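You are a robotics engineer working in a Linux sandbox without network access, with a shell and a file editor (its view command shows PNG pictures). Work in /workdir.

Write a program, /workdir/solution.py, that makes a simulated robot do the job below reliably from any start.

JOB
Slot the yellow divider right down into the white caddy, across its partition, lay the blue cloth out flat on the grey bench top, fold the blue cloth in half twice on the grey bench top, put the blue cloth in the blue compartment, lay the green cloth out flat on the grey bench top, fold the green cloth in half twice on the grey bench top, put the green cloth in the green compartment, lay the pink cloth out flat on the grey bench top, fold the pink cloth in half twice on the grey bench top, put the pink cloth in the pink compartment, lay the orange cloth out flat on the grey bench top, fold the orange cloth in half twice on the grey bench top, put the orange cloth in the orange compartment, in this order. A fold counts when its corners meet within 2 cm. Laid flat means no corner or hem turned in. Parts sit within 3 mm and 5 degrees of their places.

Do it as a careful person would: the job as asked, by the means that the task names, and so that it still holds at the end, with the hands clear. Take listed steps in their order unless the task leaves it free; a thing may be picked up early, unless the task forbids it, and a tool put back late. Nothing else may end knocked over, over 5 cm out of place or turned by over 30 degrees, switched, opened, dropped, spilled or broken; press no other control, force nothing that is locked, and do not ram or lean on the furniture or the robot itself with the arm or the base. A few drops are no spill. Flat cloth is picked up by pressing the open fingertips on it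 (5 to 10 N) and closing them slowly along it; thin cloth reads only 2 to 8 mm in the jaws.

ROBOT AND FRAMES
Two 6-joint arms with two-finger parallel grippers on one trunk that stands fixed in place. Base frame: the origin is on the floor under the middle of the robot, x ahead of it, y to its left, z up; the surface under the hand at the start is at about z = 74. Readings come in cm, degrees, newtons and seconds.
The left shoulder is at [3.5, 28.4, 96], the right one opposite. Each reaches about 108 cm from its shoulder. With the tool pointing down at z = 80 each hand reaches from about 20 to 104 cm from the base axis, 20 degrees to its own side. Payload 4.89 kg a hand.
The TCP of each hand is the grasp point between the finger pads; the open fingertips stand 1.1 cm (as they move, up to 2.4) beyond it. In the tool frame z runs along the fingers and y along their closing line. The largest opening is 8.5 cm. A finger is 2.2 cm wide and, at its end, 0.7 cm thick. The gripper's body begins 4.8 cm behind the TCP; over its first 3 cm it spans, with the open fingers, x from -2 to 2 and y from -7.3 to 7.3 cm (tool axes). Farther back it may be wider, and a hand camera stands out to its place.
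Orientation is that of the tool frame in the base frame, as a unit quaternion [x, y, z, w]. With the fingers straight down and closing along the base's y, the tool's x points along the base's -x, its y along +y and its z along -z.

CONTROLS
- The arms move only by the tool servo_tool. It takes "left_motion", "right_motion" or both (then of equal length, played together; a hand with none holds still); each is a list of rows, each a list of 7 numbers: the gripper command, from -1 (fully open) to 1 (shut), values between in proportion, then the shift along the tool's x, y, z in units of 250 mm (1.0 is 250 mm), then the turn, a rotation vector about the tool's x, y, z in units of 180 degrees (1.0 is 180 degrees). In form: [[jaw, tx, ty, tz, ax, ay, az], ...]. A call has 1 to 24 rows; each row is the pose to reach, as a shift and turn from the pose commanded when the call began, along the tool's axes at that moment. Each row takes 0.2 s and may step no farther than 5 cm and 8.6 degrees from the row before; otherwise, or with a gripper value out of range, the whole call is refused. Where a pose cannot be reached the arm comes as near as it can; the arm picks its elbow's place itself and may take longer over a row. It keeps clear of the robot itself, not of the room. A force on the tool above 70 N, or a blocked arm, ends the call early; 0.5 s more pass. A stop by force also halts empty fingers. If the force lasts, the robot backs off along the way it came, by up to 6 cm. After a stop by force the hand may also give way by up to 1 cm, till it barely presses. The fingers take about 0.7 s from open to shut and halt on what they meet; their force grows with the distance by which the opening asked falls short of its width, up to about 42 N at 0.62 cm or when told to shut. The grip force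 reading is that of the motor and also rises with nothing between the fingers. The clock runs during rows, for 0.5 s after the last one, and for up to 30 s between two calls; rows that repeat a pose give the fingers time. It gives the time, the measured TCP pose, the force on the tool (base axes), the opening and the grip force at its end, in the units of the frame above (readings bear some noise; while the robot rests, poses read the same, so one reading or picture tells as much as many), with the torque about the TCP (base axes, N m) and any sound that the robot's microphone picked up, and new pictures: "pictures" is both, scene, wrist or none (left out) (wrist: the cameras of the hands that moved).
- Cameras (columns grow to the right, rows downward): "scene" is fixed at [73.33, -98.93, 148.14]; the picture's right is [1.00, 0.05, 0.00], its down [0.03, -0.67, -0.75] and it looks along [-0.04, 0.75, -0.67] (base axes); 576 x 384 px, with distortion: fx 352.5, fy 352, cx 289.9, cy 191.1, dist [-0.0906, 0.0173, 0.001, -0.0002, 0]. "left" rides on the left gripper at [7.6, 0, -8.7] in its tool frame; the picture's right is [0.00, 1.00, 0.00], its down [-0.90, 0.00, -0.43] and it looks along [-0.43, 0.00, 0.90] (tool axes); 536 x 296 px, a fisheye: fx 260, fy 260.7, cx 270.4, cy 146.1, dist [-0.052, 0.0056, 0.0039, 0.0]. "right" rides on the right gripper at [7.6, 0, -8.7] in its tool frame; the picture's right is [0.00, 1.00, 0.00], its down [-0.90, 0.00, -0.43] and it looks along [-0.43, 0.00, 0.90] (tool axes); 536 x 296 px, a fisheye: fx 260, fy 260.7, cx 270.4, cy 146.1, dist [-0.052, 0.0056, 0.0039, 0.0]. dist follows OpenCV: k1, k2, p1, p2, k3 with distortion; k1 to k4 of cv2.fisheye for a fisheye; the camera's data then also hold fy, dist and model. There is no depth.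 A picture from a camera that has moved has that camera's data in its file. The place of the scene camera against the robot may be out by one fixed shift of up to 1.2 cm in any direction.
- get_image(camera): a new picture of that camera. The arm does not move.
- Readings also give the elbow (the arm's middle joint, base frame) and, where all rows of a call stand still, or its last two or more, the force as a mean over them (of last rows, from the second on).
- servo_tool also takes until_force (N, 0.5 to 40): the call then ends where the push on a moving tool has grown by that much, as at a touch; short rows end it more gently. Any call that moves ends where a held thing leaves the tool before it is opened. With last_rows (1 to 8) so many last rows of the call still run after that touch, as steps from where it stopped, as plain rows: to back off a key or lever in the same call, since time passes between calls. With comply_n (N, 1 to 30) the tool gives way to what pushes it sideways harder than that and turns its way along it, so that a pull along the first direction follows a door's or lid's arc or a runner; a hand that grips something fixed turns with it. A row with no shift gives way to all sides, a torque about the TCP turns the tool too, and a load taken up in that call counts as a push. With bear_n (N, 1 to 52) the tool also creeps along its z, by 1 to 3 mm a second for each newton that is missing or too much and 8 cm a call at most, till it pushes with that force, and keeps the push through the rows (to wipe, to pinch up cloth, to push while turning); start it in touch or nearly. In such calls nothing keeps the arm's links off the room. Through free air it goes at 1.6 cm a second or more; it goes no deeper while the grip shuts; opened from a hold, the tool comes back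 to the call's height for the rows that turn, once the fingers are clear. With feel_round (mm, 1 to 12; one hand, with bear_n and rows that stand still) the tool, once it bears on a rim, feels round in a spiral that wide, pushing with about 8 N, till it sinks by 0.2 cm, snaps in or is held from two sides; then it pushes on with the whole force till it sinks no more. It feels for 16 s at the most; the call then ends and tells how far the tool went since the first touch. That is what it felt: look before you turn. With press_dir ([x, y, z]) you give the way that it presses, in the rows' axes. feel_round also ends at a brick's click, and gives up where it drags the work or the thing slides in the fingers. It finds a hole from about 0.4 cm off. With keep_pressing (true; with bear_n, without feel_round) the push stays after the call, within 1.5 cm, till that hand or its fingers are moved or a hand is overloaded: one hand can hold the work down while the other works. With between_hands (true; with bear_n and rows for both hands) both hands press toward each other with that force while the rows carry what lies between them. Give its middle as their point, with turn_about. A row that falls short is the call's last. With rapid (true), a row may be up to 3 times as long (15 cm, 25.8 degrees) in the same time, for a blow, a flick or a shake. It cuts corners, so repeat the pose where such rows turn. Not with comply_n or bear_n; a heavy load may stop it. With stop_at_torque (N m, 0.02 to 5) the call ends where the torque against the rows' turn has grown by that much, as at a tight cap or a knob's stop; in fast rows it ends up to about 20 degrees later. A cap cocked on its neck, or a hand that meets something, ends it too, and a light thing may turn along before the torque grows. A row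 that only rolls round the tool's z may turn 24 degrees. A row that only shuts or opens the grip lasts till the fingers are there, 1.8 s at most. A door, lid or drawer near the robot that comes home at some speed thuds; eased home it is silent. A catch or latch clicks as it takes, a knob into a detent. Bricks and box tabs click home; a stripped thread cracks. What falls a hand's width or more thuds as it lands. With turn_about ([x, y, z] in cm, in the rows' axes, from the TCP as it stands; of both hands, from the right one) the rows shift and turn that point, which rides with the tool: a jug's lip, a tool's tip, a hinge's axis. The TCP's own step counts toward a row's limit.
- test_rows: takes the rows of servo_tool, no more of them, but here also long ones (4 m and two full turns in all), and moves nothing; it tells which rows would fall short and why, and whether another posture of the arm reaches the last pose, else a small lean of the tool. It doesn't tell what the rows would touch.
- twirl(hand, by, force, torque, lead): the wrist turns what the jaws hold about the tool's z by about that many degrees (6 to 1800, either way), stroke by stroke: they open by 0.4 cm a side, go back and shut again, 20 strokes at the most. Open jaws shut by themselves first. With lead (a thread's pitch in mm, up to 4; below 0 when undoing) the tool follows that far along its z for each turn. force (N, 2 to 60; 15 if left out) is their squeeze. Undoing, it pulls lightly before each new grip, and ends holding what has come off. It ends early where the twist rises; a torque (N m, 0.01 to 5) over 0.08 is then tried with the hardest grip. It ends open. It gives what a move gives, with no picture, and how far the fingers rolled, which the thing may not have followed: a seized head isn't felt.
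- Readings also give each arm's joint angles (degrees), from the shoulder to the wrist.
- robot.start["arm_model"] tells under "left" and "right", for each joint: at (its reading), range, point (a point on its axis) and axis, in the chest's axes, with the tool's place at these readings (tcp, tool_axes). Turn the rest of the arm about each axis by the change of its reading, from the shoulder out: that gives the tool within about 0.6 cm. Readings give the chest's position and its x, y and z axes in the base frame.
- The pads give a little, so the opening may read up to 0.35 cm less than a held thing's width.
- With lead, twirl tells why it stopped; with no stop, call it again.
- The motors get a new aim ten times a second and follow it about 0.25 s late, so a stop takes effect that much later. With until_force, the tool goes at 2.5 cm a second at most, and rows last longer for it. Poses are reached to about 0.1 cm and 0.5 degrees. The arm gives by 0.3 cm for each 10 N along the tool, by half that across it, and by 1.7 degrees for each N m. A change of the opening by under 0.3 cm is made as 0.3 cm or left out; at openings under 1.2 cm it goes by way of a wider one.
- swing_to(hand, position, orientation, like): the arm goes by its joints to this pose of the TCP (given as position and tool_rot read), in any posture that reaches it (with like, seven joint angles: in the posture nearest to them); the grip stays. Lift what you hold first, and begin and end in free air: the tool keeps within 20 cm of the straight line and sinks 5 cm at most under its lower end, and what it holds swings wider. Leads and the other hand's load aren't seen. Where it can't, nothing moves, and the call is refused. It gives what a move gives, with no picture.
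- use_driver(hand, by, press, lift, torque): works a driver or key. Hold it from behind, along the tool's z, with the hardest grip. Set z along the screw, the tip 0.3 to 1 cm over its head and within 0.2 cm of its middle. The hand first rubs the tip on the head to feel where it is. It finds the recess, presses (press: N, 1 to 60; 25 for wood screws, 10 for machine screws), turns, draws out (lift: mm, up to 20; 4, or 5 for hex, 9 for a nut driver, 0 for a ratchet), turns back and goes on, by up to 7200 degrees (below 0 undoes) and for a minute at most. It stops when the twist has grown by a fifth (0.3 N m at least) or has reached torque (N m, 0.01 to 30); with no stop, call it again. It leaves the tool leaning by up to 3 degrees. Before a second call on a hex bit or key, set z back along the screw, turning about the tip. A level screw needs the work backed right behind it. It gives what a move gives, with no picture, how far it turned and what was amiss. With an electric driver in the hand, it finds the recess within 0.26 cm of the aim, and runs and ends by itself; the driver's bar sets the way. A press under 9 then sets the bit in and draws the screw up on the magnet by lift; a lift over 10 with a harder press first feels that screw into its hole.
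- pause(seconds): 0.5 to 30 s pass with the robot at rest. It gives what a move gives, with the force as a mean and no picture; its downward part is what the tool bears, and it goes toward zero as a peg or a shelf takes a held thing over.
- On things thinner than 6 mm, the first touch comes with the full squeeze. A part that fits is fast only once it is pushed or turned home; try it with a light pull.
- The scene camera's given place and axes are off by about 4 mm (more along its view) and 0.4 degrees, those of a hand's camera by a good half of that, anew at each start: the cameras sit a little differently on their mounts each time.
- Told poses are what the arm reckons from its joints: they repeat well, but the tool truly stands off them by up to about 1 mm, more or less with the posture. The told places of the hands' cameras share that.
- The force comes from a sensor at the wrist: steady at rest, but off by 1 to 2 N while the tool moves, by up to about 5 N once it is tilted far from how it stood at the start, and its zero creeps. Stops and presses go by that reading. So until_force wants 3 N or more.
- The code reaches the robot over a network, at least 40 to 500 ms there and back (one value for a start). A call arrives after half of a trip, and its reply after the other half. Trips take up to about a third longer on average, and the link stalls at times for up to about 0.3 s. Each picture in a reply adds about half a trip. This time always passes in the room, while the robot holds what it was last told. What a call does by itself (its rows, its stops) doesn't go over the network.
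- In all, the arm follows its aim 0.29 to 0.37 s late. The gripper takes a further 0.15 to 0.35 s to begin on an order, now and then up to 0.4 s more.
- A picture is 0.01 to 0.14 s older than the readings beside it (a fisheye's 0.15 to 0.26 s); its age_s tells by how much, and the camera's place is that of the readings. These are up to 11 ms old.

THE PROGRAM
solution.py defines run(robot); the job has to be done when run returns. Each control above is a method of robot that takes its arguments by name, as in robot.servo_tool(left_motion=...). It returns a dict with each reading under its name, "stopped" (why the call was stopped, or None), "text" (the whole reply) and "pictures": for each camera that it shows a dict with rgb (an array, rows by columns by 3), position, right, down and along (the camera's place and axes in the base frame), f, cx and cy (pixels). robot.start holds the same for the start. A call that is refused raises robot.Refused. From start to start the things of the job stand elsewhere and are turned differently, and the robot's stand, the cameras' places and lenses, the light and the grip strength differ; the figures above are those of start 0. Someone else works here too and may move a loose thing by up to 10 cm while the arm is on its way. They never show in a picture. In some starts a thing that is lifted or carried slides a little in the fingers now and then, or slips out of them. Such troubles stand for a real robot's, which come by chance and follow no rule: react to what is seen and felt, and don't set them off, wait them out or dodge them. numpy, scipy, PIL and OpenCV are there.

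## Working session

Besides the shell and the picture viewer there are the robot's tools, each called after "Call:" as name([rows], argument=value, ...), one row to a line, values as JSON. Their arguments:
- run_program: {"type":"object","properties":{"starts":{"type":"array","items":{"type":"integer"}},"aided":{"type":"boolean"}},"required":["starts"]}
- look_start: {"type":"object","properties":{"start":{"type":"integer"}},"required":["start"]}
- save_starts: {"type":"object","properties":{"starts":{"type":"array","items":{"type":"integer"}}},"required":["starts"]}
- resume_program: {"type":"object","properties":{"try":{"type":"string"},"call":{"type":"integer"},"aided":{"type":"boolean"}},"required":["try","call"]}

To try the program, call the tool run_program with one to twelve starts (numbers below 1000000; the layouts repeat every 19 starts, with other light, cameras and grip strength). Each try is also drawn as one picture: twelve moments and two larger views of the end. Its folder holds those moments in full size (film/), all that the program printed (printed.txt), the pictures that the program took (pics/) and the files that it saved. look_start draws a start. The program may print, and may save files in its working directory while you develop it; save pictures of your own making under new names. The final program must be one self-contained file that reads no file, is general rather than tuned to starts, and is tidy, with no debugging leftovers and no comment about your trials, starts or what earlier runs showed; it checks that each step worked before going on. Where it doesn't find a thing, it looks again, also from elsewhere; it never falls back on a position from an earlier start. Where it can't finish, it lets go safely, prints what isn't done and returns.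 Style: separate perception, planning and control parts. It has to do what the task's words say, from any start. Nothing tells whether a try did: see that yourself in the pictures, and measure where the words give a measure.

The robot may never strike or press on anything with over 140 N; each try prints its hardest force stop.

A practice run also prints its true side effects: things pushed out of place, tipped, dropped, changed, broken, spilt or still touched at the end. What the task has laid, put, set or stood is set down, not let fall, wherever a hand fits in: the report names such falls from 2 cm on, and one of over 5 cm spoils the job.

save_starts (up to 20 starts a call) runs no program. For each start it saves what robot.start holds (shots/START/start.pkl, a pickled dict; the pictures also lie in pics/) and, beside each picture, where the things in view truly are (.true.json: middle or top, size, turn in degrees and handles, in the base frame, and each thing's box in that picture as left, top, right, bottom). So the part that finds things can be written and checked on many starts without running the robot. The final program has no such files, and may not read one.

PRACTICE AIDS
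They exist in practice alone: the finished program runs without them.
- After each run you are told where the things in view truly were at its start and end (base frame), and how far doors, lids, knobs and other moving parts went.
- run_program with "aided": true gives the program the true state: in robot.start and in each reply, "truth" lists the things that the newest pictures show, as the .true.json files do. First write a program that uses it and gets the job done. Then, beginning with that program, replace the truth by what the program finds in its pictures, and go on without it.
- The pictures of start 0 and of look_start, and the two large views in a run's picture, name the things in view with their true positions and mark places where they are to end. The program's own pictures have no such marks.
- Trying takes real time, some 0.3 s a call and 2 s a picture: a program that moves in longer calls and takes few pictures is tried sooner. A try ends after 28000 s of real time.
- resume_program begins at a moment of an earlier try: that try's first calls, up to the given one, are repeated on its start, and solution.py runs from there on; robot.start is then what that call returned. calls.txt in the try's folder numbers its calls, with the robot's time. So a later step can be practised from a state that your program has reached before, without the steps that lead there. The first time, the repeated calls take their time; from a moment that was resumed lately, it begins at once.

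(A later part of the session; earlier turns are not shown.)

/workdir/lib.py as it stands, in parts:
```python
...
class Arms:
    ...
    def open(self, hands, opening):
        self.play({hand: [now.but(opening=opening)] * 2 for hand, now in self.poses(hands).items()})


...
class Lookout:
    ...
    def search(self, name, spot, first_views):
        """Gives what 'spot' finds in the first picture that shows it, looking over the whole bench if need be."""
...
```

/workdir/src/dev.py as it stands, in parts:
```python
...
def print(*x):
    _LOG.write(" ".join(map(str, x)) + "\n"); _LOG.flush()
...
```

Call:
run_program(starts=[212,218,215,227,209,226], aided=true)

```text
start 212: the program ran to its end; ended at 1566 s after 584 calls; force stops 0; side effects: none; picture: runs/046_start212/film.png
truly, at the start (base frame, cm): yellow divider middle [49.0, -21.0, 77.2], turned -90.0 degrees; blue cloth middle [39.7, 20.2, 75.8], its own corners [[44.8, 21.9, 74.1], [37.1, 24.3, 74.1], [30.1, 11.2, 74.3], [50.0, 14.9, 74.1]], 36% lying open; grey bench top top [55.0, -12.7, 74.0], turned -90.0 degrees; blue compartment top [40.6, -33.6, 74.4], turned -90.0 degrees; green cloth middle [60.5, 28.4, 75.6], its own corners [[64.4, 20.8, 74.1], [68.2, 32.6, 75.7], [51.0, 37.6, 74.1], [49.9, 19.9, 76.7]], 46% lying open; green compartment top [40.6, -50.4, 74.4], turned -90.0 degrees; pink cloth middle [67.0, 11.4, 75.5], its own corners [[63.3, 19.5, 74.1], [63.6, 12.1, 74.1], [72.3, -0.1, 74.1], [75.3, 4.7, 74.8]], 24% lying open; pink compartment top [57.4, -33.6, 74.4], turned -90.0 degrees; orange cloth middle [71.2, -12.5, 75.5], its own corners [[69.2, -3.4, 74.1], [75.4, -11.4, 74.1], [76.0, -22.7, 74.5], [59.4, -9.6, 74.1]], 38% lying open; orange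 compartment top [57.4, -50.4, 74.4], turned -90.0 degrees; white cloth caddy middle [49.0, -42.0, 76.0], turned -90.0 degrees; divider stand middle [49.0, -21.0, 75.1], turned -90.0 degrees
truly, at the end (base frame, cm): yellow divider middle [50.0, -41.1, 77.0], turned -93.0 degrees; blue cloth middle [48.7, 9.7, 74.5], its own corners [[46.5, 23.6, 74.1], [59.5, 1.9, 74.5], [53.3, -2.1, 74.1], [46.4, 20.6, 74.2]], 44% lying open; grey bench top top [55.0, -12.7, 74.0], turned -90.0 degrees; blue compartment top [42.0, -32.3, 74.4], turned -93.0 degrees; green cloth middle [60.6, 28.5, 75.6], its own corners [[64.5, 20.1, 74.1], [68.2, 32.6, 75.7], [51.0, 37.6, 74.1], [51.1, 23.7, 77.7]], 44% lying open; green compartment top [41.1, -49.0, 74.4], turned -93.0 degrees; pink cloth middle [67.6, 11.4, 75.3], its own corners [[63.3, 18.9, 74.5], [63.0, 13.0, 74.1], [72.2, -0.3, 74.1], [75.2, 3.5, 74.5]], 26% lying open; pink compartment top [58.8, -33.2, 74.4], turned -93.0 degrees; orange cloth middle [71.2, -12.5, 75.5], its own corners [[69.2, -3.4, 74.1], [75.4, -11.4, 74.1], [76.0, -22.7, 74.5], [59.6, -9.5, 74.1]], 38% lying open; orange compartment top [57.9, -50.0, 74.4], turned -93.0 degrees; white cloth caddy middle [49.9, -41.1, 76.0], turned -93.0 degrees; divider stand middle [49.0, -20.5, 75.1], turned -92.0 degrees

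start 218: the program ran to its end; ended at 1508 s after 571 calls; force stops 0; side effects: none; picture: runs/046_start218/film.png
truly, at the start (base frame, cm): yellow divider middle [54.0, -16.0, 77.2], turned -90.0 degrees; blue cloth middle [44.8, 25.2, 75.8], its own corners [[49.8, 26.9, 74.1], [42.1, 29.3, 74.1], [35.1, 16.2, 74.3], [55.0, 19.9, 74.1]], 36% lying open; grey bench top top [60.0, -7.7, 74.0], turned -90.0 degrees; blue compartment top [45.6, -28.6, 74.4], turned -90.0 degrees; green cloth middle [63.8, 36.5, 75.6], its own corners [[67.5, 36.3, 74.1], [65.3, 29.6, 74.3], [69.4, 35.0, 77.9], [67.6, 46.0, 74.1]], 23% lying open; green compartment top [45.6, -45.4, 74.4], turned -90.0 degrees; pink cloth middle [76.7, 16.8, 75.6], its own corners [[73.0, 23.8, 74.1], [71.7, 15.9, 74.1], [82.7, 5.8, 74.1], [85.5, 11.7, 75.4]], 24% lying open; pink compartment top [62.4, -28.6, 74.4], turned -90.0 degrees; orange cloth middle [76.2, -7.5, 75.5], its own corners [[74.2, 1.5, 74.1], [80.4, -6.4, 74.1], [81.0, -17.7, 74.5], [64.4, -4.6, 74.1]], 38% lying open; orange compartment top [62.4, -45.4, 74.4], turned -90.0 degrees; white cloth caddy middle [54.0, -37.0, 76.0], turned -90.0 degrees; divider stand middle [54.0, -16.0, 75.1], turned -90.0 degrees
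truly, at the end (base frame, cm): yellow divider middle [53.9, -37.1, 77.0], turned -90.0 degrees; blue cloth middle [45.8, -29.3, 74.8], its own corners [[51.5, -22.8, 75.2], [51.7, -23.5, 74.6], [51.8, -23.5, 74.7], [51.5, -22.7, 74.5]], 26% lying open; grey bench top top [60.0, -7.7, 74.0], turned -90.0 degrees; blue compartment top [45.4, -28.7, 74.4], turned -90.0 degrees; green cloth middle [45.3, -45.4, 75.0], its own corners [[40.6, -52.9, 75.4], [40.2, -51.7, 75.4], [39.5, -51.0, 74.9], [39.3, -51.0, 75.2]], 26% lying open; green compartment top [45.4, -45.5, 74.4], turned -90.0 degrees; pink cloth middle [51.2, 14.7, 74.4], its own corners [[44.4, 27.0, 75.3], [44.5, 3.2, 74.4], [62.0, 2.0, 75.0], [62.7, 27.3, 74.1]], 75% lying open; pink compartment top [62.2, -28.7, 74.4], turned -90.0 degrees; orange cloth middle [76.2, -7.5, 75.5], its own corners [[74.2, 1.6, 74.1], [80.4, -6.4, 74.1], [81.0, -17.7, 74.5], [64.5, -4.6, 74.1]], 38% lying open; orange compartment top [62.2, -45.5, 74.4], turned -90.0 degrees

start 215: the program ran to its end; ended at 1518 s after 557 calls; force stops 0; side effects: none; picture: runs/046_start215/film.png
truly, at the start (base frame, cm): yellow divider middle [64.0, -11.0, 77.2], turned -90.0 degrees; blue cloth middle [54.8, 30.2, 75.8], its own corners [[59.8, 31.9, 74.1], [52.1, 34.3, 74.1], [45.1, 21.2, 74.3], [65.0, 24.9, 74.1]], 36% lying open; grey bench top top [70.0, -2.7, 74.0], turned -90.0 degrees; blue compartment top [55.6, -23.6, 74.4], turned -90.0 degrees; green cloth middle [74.6, 41.8, 75.8], its own corners [[77.4, 41.0, 74.1], [74.8, 34.7, 75.9], [80.1, 39.5, 77.0], [76.5, 53.4, 74.1]], 23% lying open; green compartment top [55.6, -40.4, 74.4], turned -90.0 degrees; pink cloth middle [87.3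, 23.2, 75.5], its own corners [[83.5, 29.7, 74.1], [82.3, 21.4, 74.1], [92.1, 11.0, 74.1], [97.1, 23.5, 74.5]], 30% lying open; pink compartment top [72.4, -23.6, 74.4], turned -90.0 degrees; orange cloth middle [86.2, -2.5, 75.5], its own corners [[84.2, 6.5, 74.1], [90.4, -1.4, 74.1], [91.0, -12.7, 74.5], [74.4, 0.4, 74.1]], 38% lying open; orange compartment top [72.4, -40.4, 74.4], turned -90.0 degrees; divider stand middle [64.0, -11.0, 75.1], turned -90.0 degrees; white cloth caddy middle [64.0, -32.0, 76.0], turned -90.0 degrees
truly, at the end (base frame, cm): yellow divider middle [64.2, -32.2, 77.0], turned -90.0 degrees; blue cloth middle [55.9, -23.7, 74.8], its own corners [[49.5, -18.9, 75.5], [50.1, -17.5, 75.0], [49.5, -17.6, 75.2], [49.0, -18.7, 75.0]], 27% lying open; grey bench top top [70.0, -2.7, 74.0], turned -90.0 degrees; blue compartment top [55.7, -23.8, 74.4], turned -90.0 degrees; green cloth middle [51.1, 10.7, 74.7], its own corners [[61.1, -1.5, 75.0], [41.9, 1.5, 74.0], [44.0, 22.9, 75.0], [59.1, 21.6, 74.1]], 64% lying open; green compartment top [55.7, -40.6, 74.4], turned -90.0 degrees; pink cloth middle [87.4, 23.2, 75.5], its own corners [[83.5, 29.7, 74.1], [82.3, 21.4, 74.1], [92.1, 11.0, 74.1], [97.1, 23.5, 74.5]], 30% lying open; pink compartment top [72.5, -23.7, 74.4], turned -90.0 degrees; orange cloth middle [86.2, -2.5, 75.5], its own corners [[84.2, 6.6, 74.1], [90.4, -1.4, 74.1], [91.0, -12.7, 74.5], [74.5, 0.4, 74.1]], 38% lying open; orange compartment top [72.5, -40.5, 74.4], turned -90.0 degrees; white cloth caddy middle [64.1, -32.2, 76.0], turned -90.0 degrees

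start 227: the program ran to its end; ended at 1301 s after 516 calls; force stops 0; side effects: none; picture: runs/046_start227/film.png
truly, at the start (base frame, cm): yellow divider middle [69.0, -31.0, 77.2], turned -90.0 degrees; blue cloth middle [59.8, 10.2, 75.8], its own corners [[64.8, 11.9, 74.1], [57.1, 14.4, 74.1], [50.1, 1.2, 74.3], [70.0, 4.9, 74.1]], 36% lying open; grey bench top top [75.0, -22.7, 74.0], turned -90.0 degrees; blue compartment top [60.6, -43.6, 74.4], turned -90.0 degrees; green cloth middle [78.9, 21.3, 75.7], its own corners [[82.6, 21.0, 74.1], [79.7, 14.3, 74.1], [84.7, 22.3, 79.0], [82.0, 32.5, 74.1]], 26% lying open; green compartment top [60.6, -60.4, 74.4], turned -90.0 degrees; pink cloth middle [90.8, 3.2, 75.5], its own corners [[84.7, 9.0, 74.5], [80.3, 3.9, 74.1], [98.4, -5.8, 74.1], [101.1, 4.2, 74.3]], 35% lying open; pink compartment top [77.4, -43.6, 74.4], turned -90.0 degrees; orange cloth middle [91.2, -22.5, 75.5], its own corners [[89.2, -13.4, 74.1], [95.4, -21.4, 74.1], [96.0, -32.7, 74.5], [79.5, -19.6, 74.1]], 38% lying open; orange compartment top [77.4, -60.4, 74.4], turned -90.0 degrees; divider stand middle [69.0, -31.0, 75.1], turned -90.0 degrees; white cloth caddy middle [69.0, -52.0, 76.0], turned -90.0 degrees
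truly, at the end (base frame, cm): yellow divider middle [69.1, -52.0, 77.0], turned -90.0 degrees; blue cloth middle [60.8, -43.3, 74.7], its own corners [[54.8, -37.4, 75.2], [54.5, -37.4, 74.5], [54.5, -37.4, 74.7], [54.3, -37.6, 75.0]], 26% lying open; grey bench top top [75.0, -22.7, 74.0], turned -90.0 degrees; blue compartment top [60.6, -43.6, 74.4], turned -90.0 degrees; green cloth middle [60.4, -60.4, 74.8], its own corners [[55.1, -67.0, 75.0], [56.6, -65.1, 75.1], [54.5, -67.0, 74.5], [54.8, -66.9, 74.7]], 26% lying open; green compartment top [60.7, -60.4, 74.4], turned -90.0 degrees; pink cloth middle [77.4, -42.6, 74.8], its own corners [[70.9, -36.8, 74.9], [71.0, -37.5, 75.1], [71.2, -37.6, 75.6], [70.9, -36.7, 74.7]], 27% lying open; pink compartment top [77.4, -43.6, 74.4], turned -90.0 degrees; orange cloth middle [76.7, -60.6, 74.8], its own corners [[70.8, -67.1, 75.2], [71.4, -66.9, 75.2], [71.7, -66.9, 75.4], [70.5, -66.9, 74.5]], 27% lying open; orange compartment top [77.5, -60.4, 74.4], turned -90.0 degrees; white cloth caddy middle [69.0, -52.0, 76.0], turned -90.0 degrees; divider stand middle [69.0, -31.0, 75.1], turned -90.0 degrees

start 209: the program ran to its end; ended at 1607 s after 604 calls; force stops 0; side effects: none; picture: runs/046_start209/film.png
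truly, at the start (base frame, cm): yellow divider middle [64.0, -21.0, 77.2], turned -90.0 degrees; blue cloth middle [54.8, 20.2, 75.8], its own corners [[59.8, 21.9, 74.1], [52.1, 24.3, 74.1], [45.1, 11.2, 74.3], [65.0, 14.9, 74.1]], 36% lying open; grey bench top top [70.0, -12.7, 74.0], turned -90.0 degrees; blue compartment top [55.6, -33.6, 74.4], turned -90.0 degrees; green cloth middle [74.4, 30.7, 75.7], its own corners [[78.0, 31.1, 74.1], [74.8, 24.8, 74.1], [80.7, 28.3, 77.3], [77.4, 41.4, 74.1]], 24% lying open; green compartment top [55.6, -50.4, 74.4], turned -90.0 degrees; pink cloth middle [86.8, 13.5, 75.4], its own corners [[82.6, 21.9, 74.1], [83.2, 12.2, 74.1], [92.4, 2.2, 74.1], [97.4, 11.3, 74.5]], 29% lying open; pink compartment top [72.4, -33.6, 74.4], turned -90.0 degrees; orange cloth middle [86.2, -12.5, 75.5], its own corners [[84.2, -3.5, 74.1], [90.4, -11.4, 74.1], [91.0, -22.7, 74.5], [74.4, -9.6, 74.1]], 38% lying open; orange compartment top [72.4, -50.4, 74.4], turned -90.0 degrees; white cloth caddy middle [64.0, -42.0, 76.0], turned -90.0 degrees; divider stand middle [64.0, -21.0, 75.1], turned -90.0 degrees
truly, at the end (base frame, cm): yellow divider middle [64.1, -41.9, 77.0], turned -90.0 degrees; blue cloth middle [55.4, -33.1, 74.8], its own corners [[49.4, -27.7, 75.4], [49.1, -26.9, 74.6], [49.1, -26.9, 74.7], [49.2, -27.5, 75.3]], 27% lying open; grey bench top top [70.0, -12.7, 74.0], turned -90.0 degrees; blue compartment top [55.6, -33.5, 74.4], turned -90.0 degrees; green cloth middle [55.5, -50.0, 74.9], its own corners [[49.5, -56.6, 74.6], [49.6, -56.4, 75.1], [50.0, -56.3, 75.1], [49.6, -55.2, 75.3]], 25% lying open; green compartment top [55.6, -50.3, 74.4], turned -90.0 degrees; pink cloth middle [73.1, -32.7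, 75.1], its own corners [[66.2, -28.0, 75.2], [65.8, -28.0, 74.8], [65.9, -28.6, 74.6], [66.9, -28.4, 75.3]], 25% lying open; pink compartment top [72.4, -33.5, 74.4], turned -90.0 degrees; orange cloth middle [60.1, 4.5, 74.7], its own corners [[67.0, -7.8, 77.3], [64.2, 9.4, 74.1], [62.3, 21.0, 74.9], [62.2, 8.2, 76.5]], 33% lying open; orange compartment top [72.4, -50.3, 74.4], turned -90.0 degrees

start 226: the program ran to its end; ended at 1530 s after 552 calls; force stops 0; side effects: none; picture: runs/046_start226/film.png
truly, at the start (base frame, cm): yellow divider middle [54.0, -26.0, 77.2], turned -90.0 degrees; blue cloth middle [44.8, 15.2, 75.8], its own corners [[49.8, 16.9, 74.1], [42.1, 19.3, 74.1], [35.1, 6.2, 74.3], [55.0, 9.9, 74.1]], 36% lying open; grey bench top top [60.0, -17.7, 74.0], turned -90.0 degrees; blue compartment top [45.6, -38.6, 74.4], turned -90.0 degrees; green cloth middle [70.9, 23.4, 75.6], its own corners [[75.9, 22.5, 74.1], [68.7, 16.3, 74.1], [75.5, 20.4, 76.1], [79.1, 30.3, 74.1]], 25% lying open; green compartment top [45.6, -55.4, 74.4], turned -90.0 degrees; pink cloth middle [74.9, 4.0, 75.2], its own corners [[70.5, 10.0, 74.2], [66.8, 4.4, 74.1], [80.3, -7.6, 74.3], [82.1, -4.0, 74.2]], 28% lying open; pink compartment top [62.4, -38.6, 74.4], turned -90.0 degrees; orange cloth middle [76.2, -17.5, 75.5], its own corners [[74.2, -8.5, 74.1], [80.4, -16.4, 74.1], [81.0, -27.7, 74.5], [64.4, -14.6, 74.1]], 38% lying open; orange compartment top [62.4, -55.4, 74.4], turned -90.0 degrees; white cloth caddy middle [54.0, -47.0, 76.0], turned -90.0 degrees; divider stand middle [54.0, -26.0, 75.1], turned -90.0 degrees
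truly, at the end (base frame, cm): yellow divider middle [54.1, -47.2, 77.0], turned -90.0 degrees; blue cloth middle [46.1, -39.7, 74.8], its own corners [[51.6, -33.4, 75.3], [51.9, -33.6, 74.5], [51.8, -33.8, 74.7], [51.3, -32.6, 75.0]], 26% lying open; grey bench top top [60.0, -17.7, 74.0], turned -90.0 degrees; blue compartment top [45.7, -38.7, 74.4], turned -90.0 degrees; green cloth middle [45.6, -55.0, 75.0], its own corners [[39.4, -60.8, 75.1], [40.8, -59.3, 74.5], [40.7, -61.1, 76.0], [40.0, -61.8, 74.5]], 27% lying open; green compartment top [45.7, -55.5, 74.4], turned -90.0 degrees; pink cloth middle [42.9, 0.3, 74.3], its own corners [[30.4, -5.9, 72.8], [31.9, -3.2, 72.7], [55.6, -4.9, 74.1], [55.5, -6.0, 74.1]], 50% lying open; pink compartment top [62.5, -38.7, 74.4], turned -90.0 degrees; orange cloth middle [76.2, -17.5, 75.5], its own corners [[74.2, -8.4, 74.1], [80.4, -16.4, 74.1], [81.0, -27.7, 74.5], [64.5, -14.6, 74.1]], 38% lying open; divider stand middle [54.0, -26.1, 75.1], turned -90.0 degrees
```

```bash
cd /workdir && cat > fs.py <<'E'
"""one line per cloth for full runs"""
import sys,glob,re
for f in sorted(glob.glob(f"runs/{sys.argv[1]}*/log.txt")):
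    out=[f.split("/")[1][9:]]; col=None; t=""
    for l in open(f):
        l=l.rstrip(); p=l.split()
        if l.startswith("  #"):
            m=re.search(r" t=([\d.]+)",l); t=m.group(1) if m else t
        if l.startswith("SEE"):
            if p[2]!=col: col=p[2]; out.append(f"\n  {col[0].upper()}@{float(t):.0f}")
            m=re.search(r"T \[(.*?)\] \[(.*?)\]",l); d=sorted(map(float,m.group(1).split())) if m else None; th=float(p[3])
            if th<0.3: out.append(p[6].lstrip("0") if "T" not in p else f"{p[6]}"+(f"({d[0]},{d[4]})" if d and float(p[6][1:])<0.45 else ""))
            elif th<0.5: last=f"#{p[1]}"+(f"={d[1]}" if d else "")
            elif th<0.8: last=f"#{p[1]}"+(f"={d[-1]}" if d else "")
            else: out.append(f"STOW#{p[1]}"+(f"={d[-1]} {p[-1]}" if d else "")+" "+p[5])
        elif l.startswith("PLAN"):
            q=l.split("| ")[1].split()[0]; out.append({"st":"s","sl":">","cl":q[5:]}.get(q[:2],f"[{q}]"))
        elif l.startswith("E"): out.append(("F1" if len(p)==1 else "F2")+last+" "+p[0])
        elif l.startswith("VAR"): out.append(l[4:])
        elif l.startswith(("The ","Giving","Not done")): out.append("!"+l.split("go: ")[-1].split("; the comm")[0].replace("the corners of the ","")[:90])
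    print(*out,"t",t)
E
python3 fs.py 046
```

```text
209 SLOT 0.16 62.2 
  B@94 .36 [2] u2.02 s u-0.18(24.7,35.3) [2] F1#63=0.9 E-0.40 > 60/0 F2#81=0.5 E-0.41 > 60/0 STOW#100=0.9 top1.8 E-1.07 
  G@262 .22 [2] .22 [2] !the fingers hold nothing. .27 [2] !the fingers hold nothing. .3 [2] .42 [2] .68 [2] .78 s u1.25 s u1.08 s u2.37 [2] u2.65 s u0.79 s u0.87 s u0.11(24.8,35.2) [2] F1#216=0.8 E0.11 !first fold don't meet. .49 [2] .52 [2] .76 s u2.79 [2] .76 s u0.89 s u0.70 s u1.18 s u1.02 [2] .76 s u2.57 s u2.78 s u3.01 [2] .76 s u2.19 s u0.76 s u0.72 s u0.79 [2] u3.02 s u0.16(24.0,34.3) [2] F1#361=0.9 E-0.53 > 60/0 F2#377=1.1 E-0.46 > 60/0 STOW#396=1.4 top2.0 E-1.03 
  P@1029 .27 [1] .36 [2] .72 [2] u1.95 s u0.79 s u0.11(24.4,34.9) [2] F1#452=1.2 E-0.23 > 60/0 F2#468=0.9 E-0.30 > 60/0 STOW#487=1.2 top3.1 E-0.68 
  O@1265 .38 [2] .42 [2] .37 [2] .43 [2] .38 [1] .28 [2] .27 [2] .23 [2] .34 [2] .41 [1] .3 STOP t 1606.8
212 SLOT 1.76 63.7 !it has not found its slot. SLOT 1.94 139.9 !it has not found its slot. SLOT 1.11 216.3 !it has not found its slot. SLOT 0.36 294.8 
  B@326 .36 [2] u2.09 s u-0.40(24.7,35.0) s u-0.49(24.7,35.0) [2] F1#155=1.0 E-0.46 > 48/22 !stopped in row 10 (left hand): the force on the tool changed by as much as was asked .48 [2] .43 [2] .49 [2] .39 [2] .77 s u5.00 s u0.73 s u-0.24(23.9,34.2) [2] F1#241=0.7 E-0.23 > 48/22 !stopped in row 10 (left hand): the force on the tool changed by as much as was asked .47 [2] .44 [2] u0.39(24.2,34.7) s u0.61 s u0.57 s u0.78 [2] u3.05 s u2.01 s u0.13(23.7,34.3) [2] F1#324=1.4 E-0.23 > 48/22 !stopped in row 10 (left hand): the force on the tool changed by as much as was asked .48 [2] .41 [2] .47 [2] .55 [2] u2.18 s u0.17(23.9,34.6) s u0.43(23.8,34.4) s u1.04 s u-0.13(24.5,34.9) [2] F1#413=2.5 E-0.54 > 48/22 !stopped in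 row 10 (left hand): the force on the tool changed by as much as was asked .48 [2] .5 [2] .48 [2] u2.19 s u0.53 s u0.83 s u0.75 [2] u2.41 s u0.44(24.3,34.8) s u-0.03(24.0,34.6) [2] F1#507=0.5 E0.14 > > 48/22 !stopped in row 10 (right hand): the force on the tool changed by as much as was asked .47 [2] .43 [2] .39 [2] .43 [2] .42 [1] !it would not lie flat. !it would not lie flat. !Giving up: the blue cloth went wrong time after time. !Not done: laying out, folding and putting away the blue cloth; laying out, folding and put t 1565.5
215 SLOT 0.09 62.6 
  B@95 .36 [2] u0.19(24.1,35.3) s u-0.39(24.9,35.5) [2] F1#63=0.6 E-0.43 > 60/0 F2#81=0.7 E-0.49 > 60/0 STOW#100=1.6 top2.0 E-1.05 
  G@262 .22 [1] .35 [2] .57 [2] .53 [2] .72 [2] .74 s u1.56 s u1.71 s u1.72 s u1.72 [2] u3.18 s u2.57 s u2.07 s u2.53 [2] u2.99 s u0.66 s u0.50 s u0.62 s u-0.03(24.9,35.2) [2] F1#246=1.8 E0.66 !first fold don't meet. .49 [2] .45 [2] .44 [2] .43 [2] .39 [1] .41 [2] .44 [2] .34 [2] .54 [2] .5 [1] .47 [2] .48 [2] .75 [2] u3.33 s u0.99 s u0.16(23.8,34.3) [2] F1#414=2.9 E-0.26 > > 60/0 F2#436=4.4 E0.22 !second fold don't meet. .24 [1] .32 [2] .44 [2] .35 [2] .35 [2] .77 [1] .3 [2] .44 [2] .58 [2] .68 s !it would not lie flat. !it would not lie flat. !it would not lie flat. !it would not lie flat. !it would not lie flat. !Giving up: the green cloth went wrong time after time. !Not done: laying out, folding and putting away the green cloth; laying out, folding and pu t 1517.9
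218 SLOT 0.23 62.5 
  B@92 .36 [2] u3.24 s u0.56 s u-0.34(23.9,34.2) s u-0.16(24.1,34.0) [2] F1#73=1.6 E-0.50 > 54/8 F2#91=1.6 E-0.40 > 54/8 STOW#112=0.9 top2.2 E-1.06 
  G@281 .22 [2] .21 [2] .34 [2] .4 [2] u3.20 s u1.49 s u1.57 s u1.48 [2] u2.00 s u0.77 s u-0.11(24.9,35.4) [2] F1#208=1.7 E1.08 !first fold don't meet. .49 [2] .44 [2] !the fingers hold nothing. .44 [2] .39 [2] .26 [2] .34 [1] .41 [2] .49 [2] .64 [2] u2.76 s u0.91 s u0.39(23.5,34.3) s u0.48 [2] u1.98 s u0.36(23.7,34.4) s u0.20(23.6,34.8) [2] F1#353=0.7 E-0.67 > 52/15 F2#371=1.8 E-0.21 > 54/8 STOW#394=2.3 top2.3 E-0.88 
  P@1015 .26 [2] .46 [2] .43 [2] .49 [2] u3.95 s u2.39 s u-0.09(24.4,34.9) [2] F1#464=1.0 E-0.41 > 52/15 !stopped in row 10 (left hand): the force on the tool changed by as much as was asked .49 [2] .42 [2] .53 [2] u2.36 s u2.66 [2] .65 [2] .72 s .77 s u2.50 s u2.46 s u3.12 [2] .75 STOP t 1507.8
226 SLOT 0.09 65.1 
  B@97 .36 [2] u5.54 s u2.24 s u2.04 s u-0.25(24.9,35.2) [2] F1#73=0.4 E-0.45 > 52/15 F2#92=0.8 E-0.15 > 54/0 STOW#113=1.3 top2.4 E-1.10 
  G@298 .23 [2] .2 [2] .24 [2] .27 [2] .44 [1] .45 [2] .43 [2] .36 [2] .36 [2] .34 [1] .24 [2] .34 [2] .45 [2] .26 [2] .32 [1] .28 [2] .34 [2] .43 [2] .73 [2] !the fingers hold nothing. .74 [2] u3.44 s u1.49 s u1.31 s u1.06 s u1.76 [2] u2.35 s u0.44(23.5,33.4) s u-0.06(23.9,34.2) [2] F1#384=2.0 E-0.30 > 52/15 F2#405=2.5 E-0.29 > 54/0 STOW#426=2.6 top2.6 E-0.85 
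  P@1196 .28 [2] .3 [2] .38 [2] .75 s u1.85 s u1.52 s u0.87 [2] u3.77 s u1.16 s u0.49 s u0.36(22.9,32.8) [2] F1#516=2.7 E1.63 !first fold don't meet. .5 [2] u-0.02(24.0,34.0) s u0.02(24.3,34.0) [2] F1#546=3.6 E-0.36 > STOP t 1529.7
227 SLOT 0.07 62.0 
  B@93 .36 [2] u1.87 s u-0.21(24.7,35.0) [2] F1#67=0.7 E-0.35 > 60/0 F2#85=0.5 E-0.40 > 60/0 STOW#104=0.5 top1.9 E-1.09 
  G@264 .24 [1] .37 [2] u2.72 s u0.34(24.0,33.5) s u0.19(24.0,33.6) s u0.11(24.1,33.7) [2] F1#161=2.3 E-0.26 > 60/0 F2#177=2.3 E-0.47 > 60/0 STOW#196=2.8 top1.9 E-1.08 
  P@492 .34 [2] .44 [2] .49 [2] u2.44 s u0.63 s u0.38(24.4,34.3) s u0.42(24.3,34.2) [2] u4.41 s u1.94 s u1.93 s u2.29 [2] u4.47 s u1.88 s u0.92 s u-0.52(24.8,35.2) [2] F1#315=0.6 E-0.63 > > 60/0 F2#337=0.4 E-0.32 > 60/0 STOW#356=0.9 top2.3 E-0.90 
  O@900 .38 [1] .4 [2] .57 [2] .73 s u3.72 s u3.22 s u3.06 s u3.08 [2] .77 s u3.63 s u1.86 s u2.13 s u2.12 [2] u1.94 s u-0.34(24.1,34.4) [2] F1#478=0.7 E-0.38 > 60/0 F2#494=1.2 E-0.13 > 60/0 STOW#513=1.2 top1.8 E-1.01 !The job is done. t 1300.5
```

```bash
cd /workdir && ls && wc -l src/p*.py && python3 fs.py 046
```

```text
__pycache__
build.sh
col.py
d1.py
ed.py
film.py
fs.py
hang.py
lg.sh
lib.py
lk.sh
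ml.sh
mock.py
mont.py
old
peek.py
pics
pl.py
pl2.py
pv.py
res.sh
rp.py
rr.sh
runs
sheet.py
shots
solution.py
src
start0
t1.py
t10.py
t11.py
t12.py
t13.py
t14.py
t15.py
t16.py
t17.py
t18.py
t19.py
t2.py
t20.py
t21.py
t22.py
t23.py
t24.py
t25.py
t26.py
t27.py
t28.py
t29.py
t3.py
t30.py
t4.py
t5.py
t6.py
t7.py
t8.py
t9.py
tv.py
v
ws.py
z.py
zj.py
zz.py
   92 src/p0_head.py
  302 src/p1_percep.py
  268 src/p2_cloth.py
  193 src/p3_plan.py
  496 src/p4_clothplan.py
  124 src/p5_control.py
  232 src/p6_hands.py
  275 src/p7_job.py
 1982 total
209 SLOT 0.16 62.2 
  B@94 .36 [2] u2.02 s u-0.18(24.7,35.3) [2] F1#63=0.9 E-0.40 > 60/0 F2#81=0.5 E-0.41 > 60/0 STOW#100=0.9 top1.8 E-1.07 
  G@262 .22 [2] .22 [2] !the fingers hold nothing. .27 [2] !the fingers hold nothing. .3 [2] .42 [2] .68 [2] .78 s u1.25 s u1.08 s u2.37 [2] u2.65 s u0.79 s u0.87 s u0.11(24.8,35.2) [2] F1#216=0.8 E0.11 !first fold don't meet. .49 [2] .52 [2] .76 s u2.79 [2] .76 s u0.89 s u0.70 s u1.18 s u1.02 [2] .76 s u2.57 s u2.78 s u3.01 [2] .76 s u2.19 s u0.76 s u0.72 s u0.79 [2] u3.02 s u0.16(24.0,34.3) [2] F1#361=0.9 E-0.53 > 60/0 F2#377=1.1 E-0.46 > 60/0 STOW#396=1.4 top2.0 E-1.03 
  P@1029 .27 [1] .36 [2] .72 [2] u1.95 s u0.79 s u0.11(24.4,34.9) [2] F1#452=1.2 E-0.23 > 60/0 F2#468=0.9 E-0.30 > 60/0 STOW#487=1.2 top3.1 E-0.68 
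  O@1265 .38 [2] .42 [2] .37 [2] .43 [2] .38 [1] .28 [2] .27 [2] .23 [2] .34 [2] .41 [1] .3 STOP t 1606.8
212 SLOT 1.76 63.7 !it has not found its slot. SLOT 1.94 139.9 !it has not found its slot. SLOT 1.11 216.3 !it has not found its slot. SLOT 0.36 294.8 
  B@326 .36 [2] u2.09 s u-0.40(24.7,35.0) s u-0.49(24.7,35.0) [2] F1#155=1.0 E-0.46 > 48/22 !stopped in row 10 (left hand): the force on the tool changed by as much as was asked .48 [2] .43 [2] .49 [2] .39 [2] .77 s u5.00 s u0.73 s u-0.24(23.9,34.2) [2] F1#241=0.7 E-0.23 > 48/22 !stopped in row 10 (left hand): the force on the tool changed by as much as was asked .47 [2] .44 [2] u0.39(24.2,34.7) s u0.61 s u0.57 s u0.78 [2] u3.05 s u2.01 s u0.13(23.7,34.3) [2] F1#324=1.4 E-0.23 > 48/22 !stopped in row 10 (left hand): the force on the tool changed by as much as was asked .48 [2] .41 [2] .47 [2] .55 [2] u2.18 s u0.17(23.9,34.6) s u0.43(23.8,34.4) s u1.04 s u-0.13(24.5,34.9) [2] F1#413=2.5 E-0.54 > 48/22 !stopped in row 10 (left hand): the force on the tool changed by as much as was asked .48 [2] .5 [2] .48 [2] u2.19 s u0.53 s u0.83 s u0.75 [2] u2.41 s u0.44(24.3,34.8) s u-0.03(24.0,34.6) [2] F1#507=0.5 E0.14 > > 48/22 !stopped in row 10 (right hand): the force on the tool changed by as much as was asked .47 [2] .43 [2] .39 [2] .43 [2] .42 [1] !it would not lie flat. !it would not lie flat. !Giving up: the blue cloth went wrong time after time. !Not done: laying out, folding and putting away the blue cloth; laying out, folding and put t 1565.5
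215 SLOT 0.09 62.6 
  B@95 .36 [2] u0.19(24.1,35.3) s u-0.39(24.9,35.5) [2] F1#63=0.6 E-0.43 > 60/0 F2#81=0.7 E-0.49 > 60/0 STOW#100=1.6 top2.0 E-1.05 
  G@262 .22 [1] .35 [2] .57 [2] .53 [2] .72 [2] .74 s u1.56 s u1.71 s u1.72 s u1.72 [2] u3.18 s u2.57 s u2.07 s u2.53 [2] u2.99 s u0.66 s u0.50 s u0.62 s u-0.03(24.9,35.2) [2] F1#246=1.8 E0.66 !first fold don't meet. .49 [2] .45 [2] .44 [2] .43 [2] .39 [1] .41 [2] .44 [2] .34 [2] .54 [2] .5 [1] .47 [2] .48 [2] .75 [2] u3.33 s u0.99 s u0.16(23.8,34.3) [2] F1#414=2.9 E-0.26 > > 60/0 F2#436=4.4 E0.22 !second fold don't meet. .24 [1] .32 [2] .44 [2] .35 [2] .35 [2] .77 [1] .3 [2] .44 [2] .58 [2] .68 s !it would not lie flat. !it would not lie flat. !it would not lie flat. !it would not lie flat. !it would not lie flat. !Giving up: the green cloth went wrong time after time. !Not done: laying out, folding and putting away the green cloth; laying out, folding and pu t 1517.9
218 SLOT 0.23 62.5 
  B@92 .36 [2] u3.24 s u0.56 s u-0.34(23.9,34.2) s u-0.16(24.1,34.0) [2] F1#73=1.6 E-0.50 > 54/8 F2#91=1.6 E-0.40 > 54/8 STOW#112=0.9 top2.2 E-1.06 
  G@281 .22 [2] .21 [2] .34 [2] .4 [2] u3.20 s u1.49 s u1.57 s u1.48 [2] u2.00 s u0.77 s u-0.11(24.9,35.4) [2] F1#208=1.7 E1.08 !first fold don't meet. .49 [2] .44 [2] !the fingers hold nothing. .44 [2] .39 [2] .26 [2] .34 [1] .41 [2] .49 [2] .64 [2] u2.76 s u0.91 s u0.39(23.5,34.3) s u0.48 [2] u1.98 s u0.36(23.7,34.4) s u0.20(23.6,34.8) [2] F1#353=0.7 E-0.67 > 52/15 F2#371=1.8 E-0.21 > 54/8 STOW#394=2.3 top2.3 E-0.88 
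  P@1015 .26 [2] .46 [2] .43 [2] .49 [2] u3.95 s u2.39 s u-0.09(24.4,34.9) [2] F1#464=1.0 E-0.41 > 52/15 !stopped in row 10 (left hand): the force on the tool changed by as much as was asked .49 [2] .42 [2] .53 [2] u2.36 s u2.66 [2] .65 [2] .72 s .77 s u2.50 s u2.46 s u3.12 [2] .75 STOP t 1507.8
226 SLOT 0.09 65.1 
  B@97 .36 [2] u5.54 s u2.24 s u2.04 s u-0.25(24.9,35.2) [2] F1#73=0.4 E-0.45 > 52/15 F2#92=0.8 E-0.15 > 54/0 STOW#113=1.3 top2.4 E-1.10 
  G@298 .23 [2] .2 [2] .24 [2] .27 [2] .44 [1] .45 [2] .43 [2] .36 [2] .36 [2] .34 [1] .24 [2] .34 [2] .45 [2] .26 [2] .32 [1] .28 [2] .34 [2] .43 [2] .73 [2] !the fingers hold nothing. .74 [2] u3.44 s u1.49 s u1.31 s u1.06 s u1.76 [2] u2.35 s u0.44(23.5,33.4) s u-0.06(23.9,34.2) [2] F1#384=2.0 E-0.30 > 52/15 F2#405=2.5 E-0.29 > 54/0 STOW#426=2.6 top2.6 E-0.85 
  P@1196 .28 [2] .3 [2] .38 [2] .75 s u1.85 s u1.52 s u0.87 [2] u3.77 s u1.16 s u0.49 s u0.36(22.9,32.8) [2] F1#516=2.7 E1.63 !first fold don't meet. .5 [2] u-0.02(24.0,34.0) s u0.02(24.3,34.0) [2] F1#546=3.6 E-0.36 > STOP t 1529.7
227 SLOT 0.07 62.0 
  B@93 .36 [2] u1.87 s u-0.21(24.7,35.0) [2] F1#67=0.7 E-0.35 > 60/0 F2#85=0.5 E-0.40 > 60/0 STOW#104=0.5 top1.9 E-1.09 
  G@264 .24 [1] .37 [2] u2.72 s u0.34(24.0,33.5) s u0.19(24.0,33.6) s u0.11(24.1,33.7) [2] F1#161=2.3 E-0.26 > 60/0 F2#177=2.3 E-0.47 > 60/0 STOW#196=2.8 top1.9 E-1.08 
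  P@492 .34 [2] .44 [2] .49 [2] u2.44 s u0.63 s u0.38(24.4,34.3) s u0.42(24.3,34.2) [2] u4.41 s u1.94 s u1.93 s u2.29 [2] u4.47 s u1.88 s u0.92 s u-0.52(24.8,35.2) [2] F1#315=0.6 E-0.63 > > 60/0 F2#337=0.4 E-0.32 > 60/0 STOW#356=0.9 top2.3 E-0.90 
  O@900 .38 [1] .4 [2] .57 [2] .73 s u3.72 s u3.22 s u3.06 s u3.08 [2] .77 s u3.63 s u1.86 s u2.13 s u2.12 [2] u1.94 s u-0.34(24.1,34.4) [2] F1#478=0.7 E-0.38 > 60/0 F2#494=1.2 E-0.13 > 60/0 STOW#513=1.2 top1.8 E-1.01 !The job is done. t 1300.5
```

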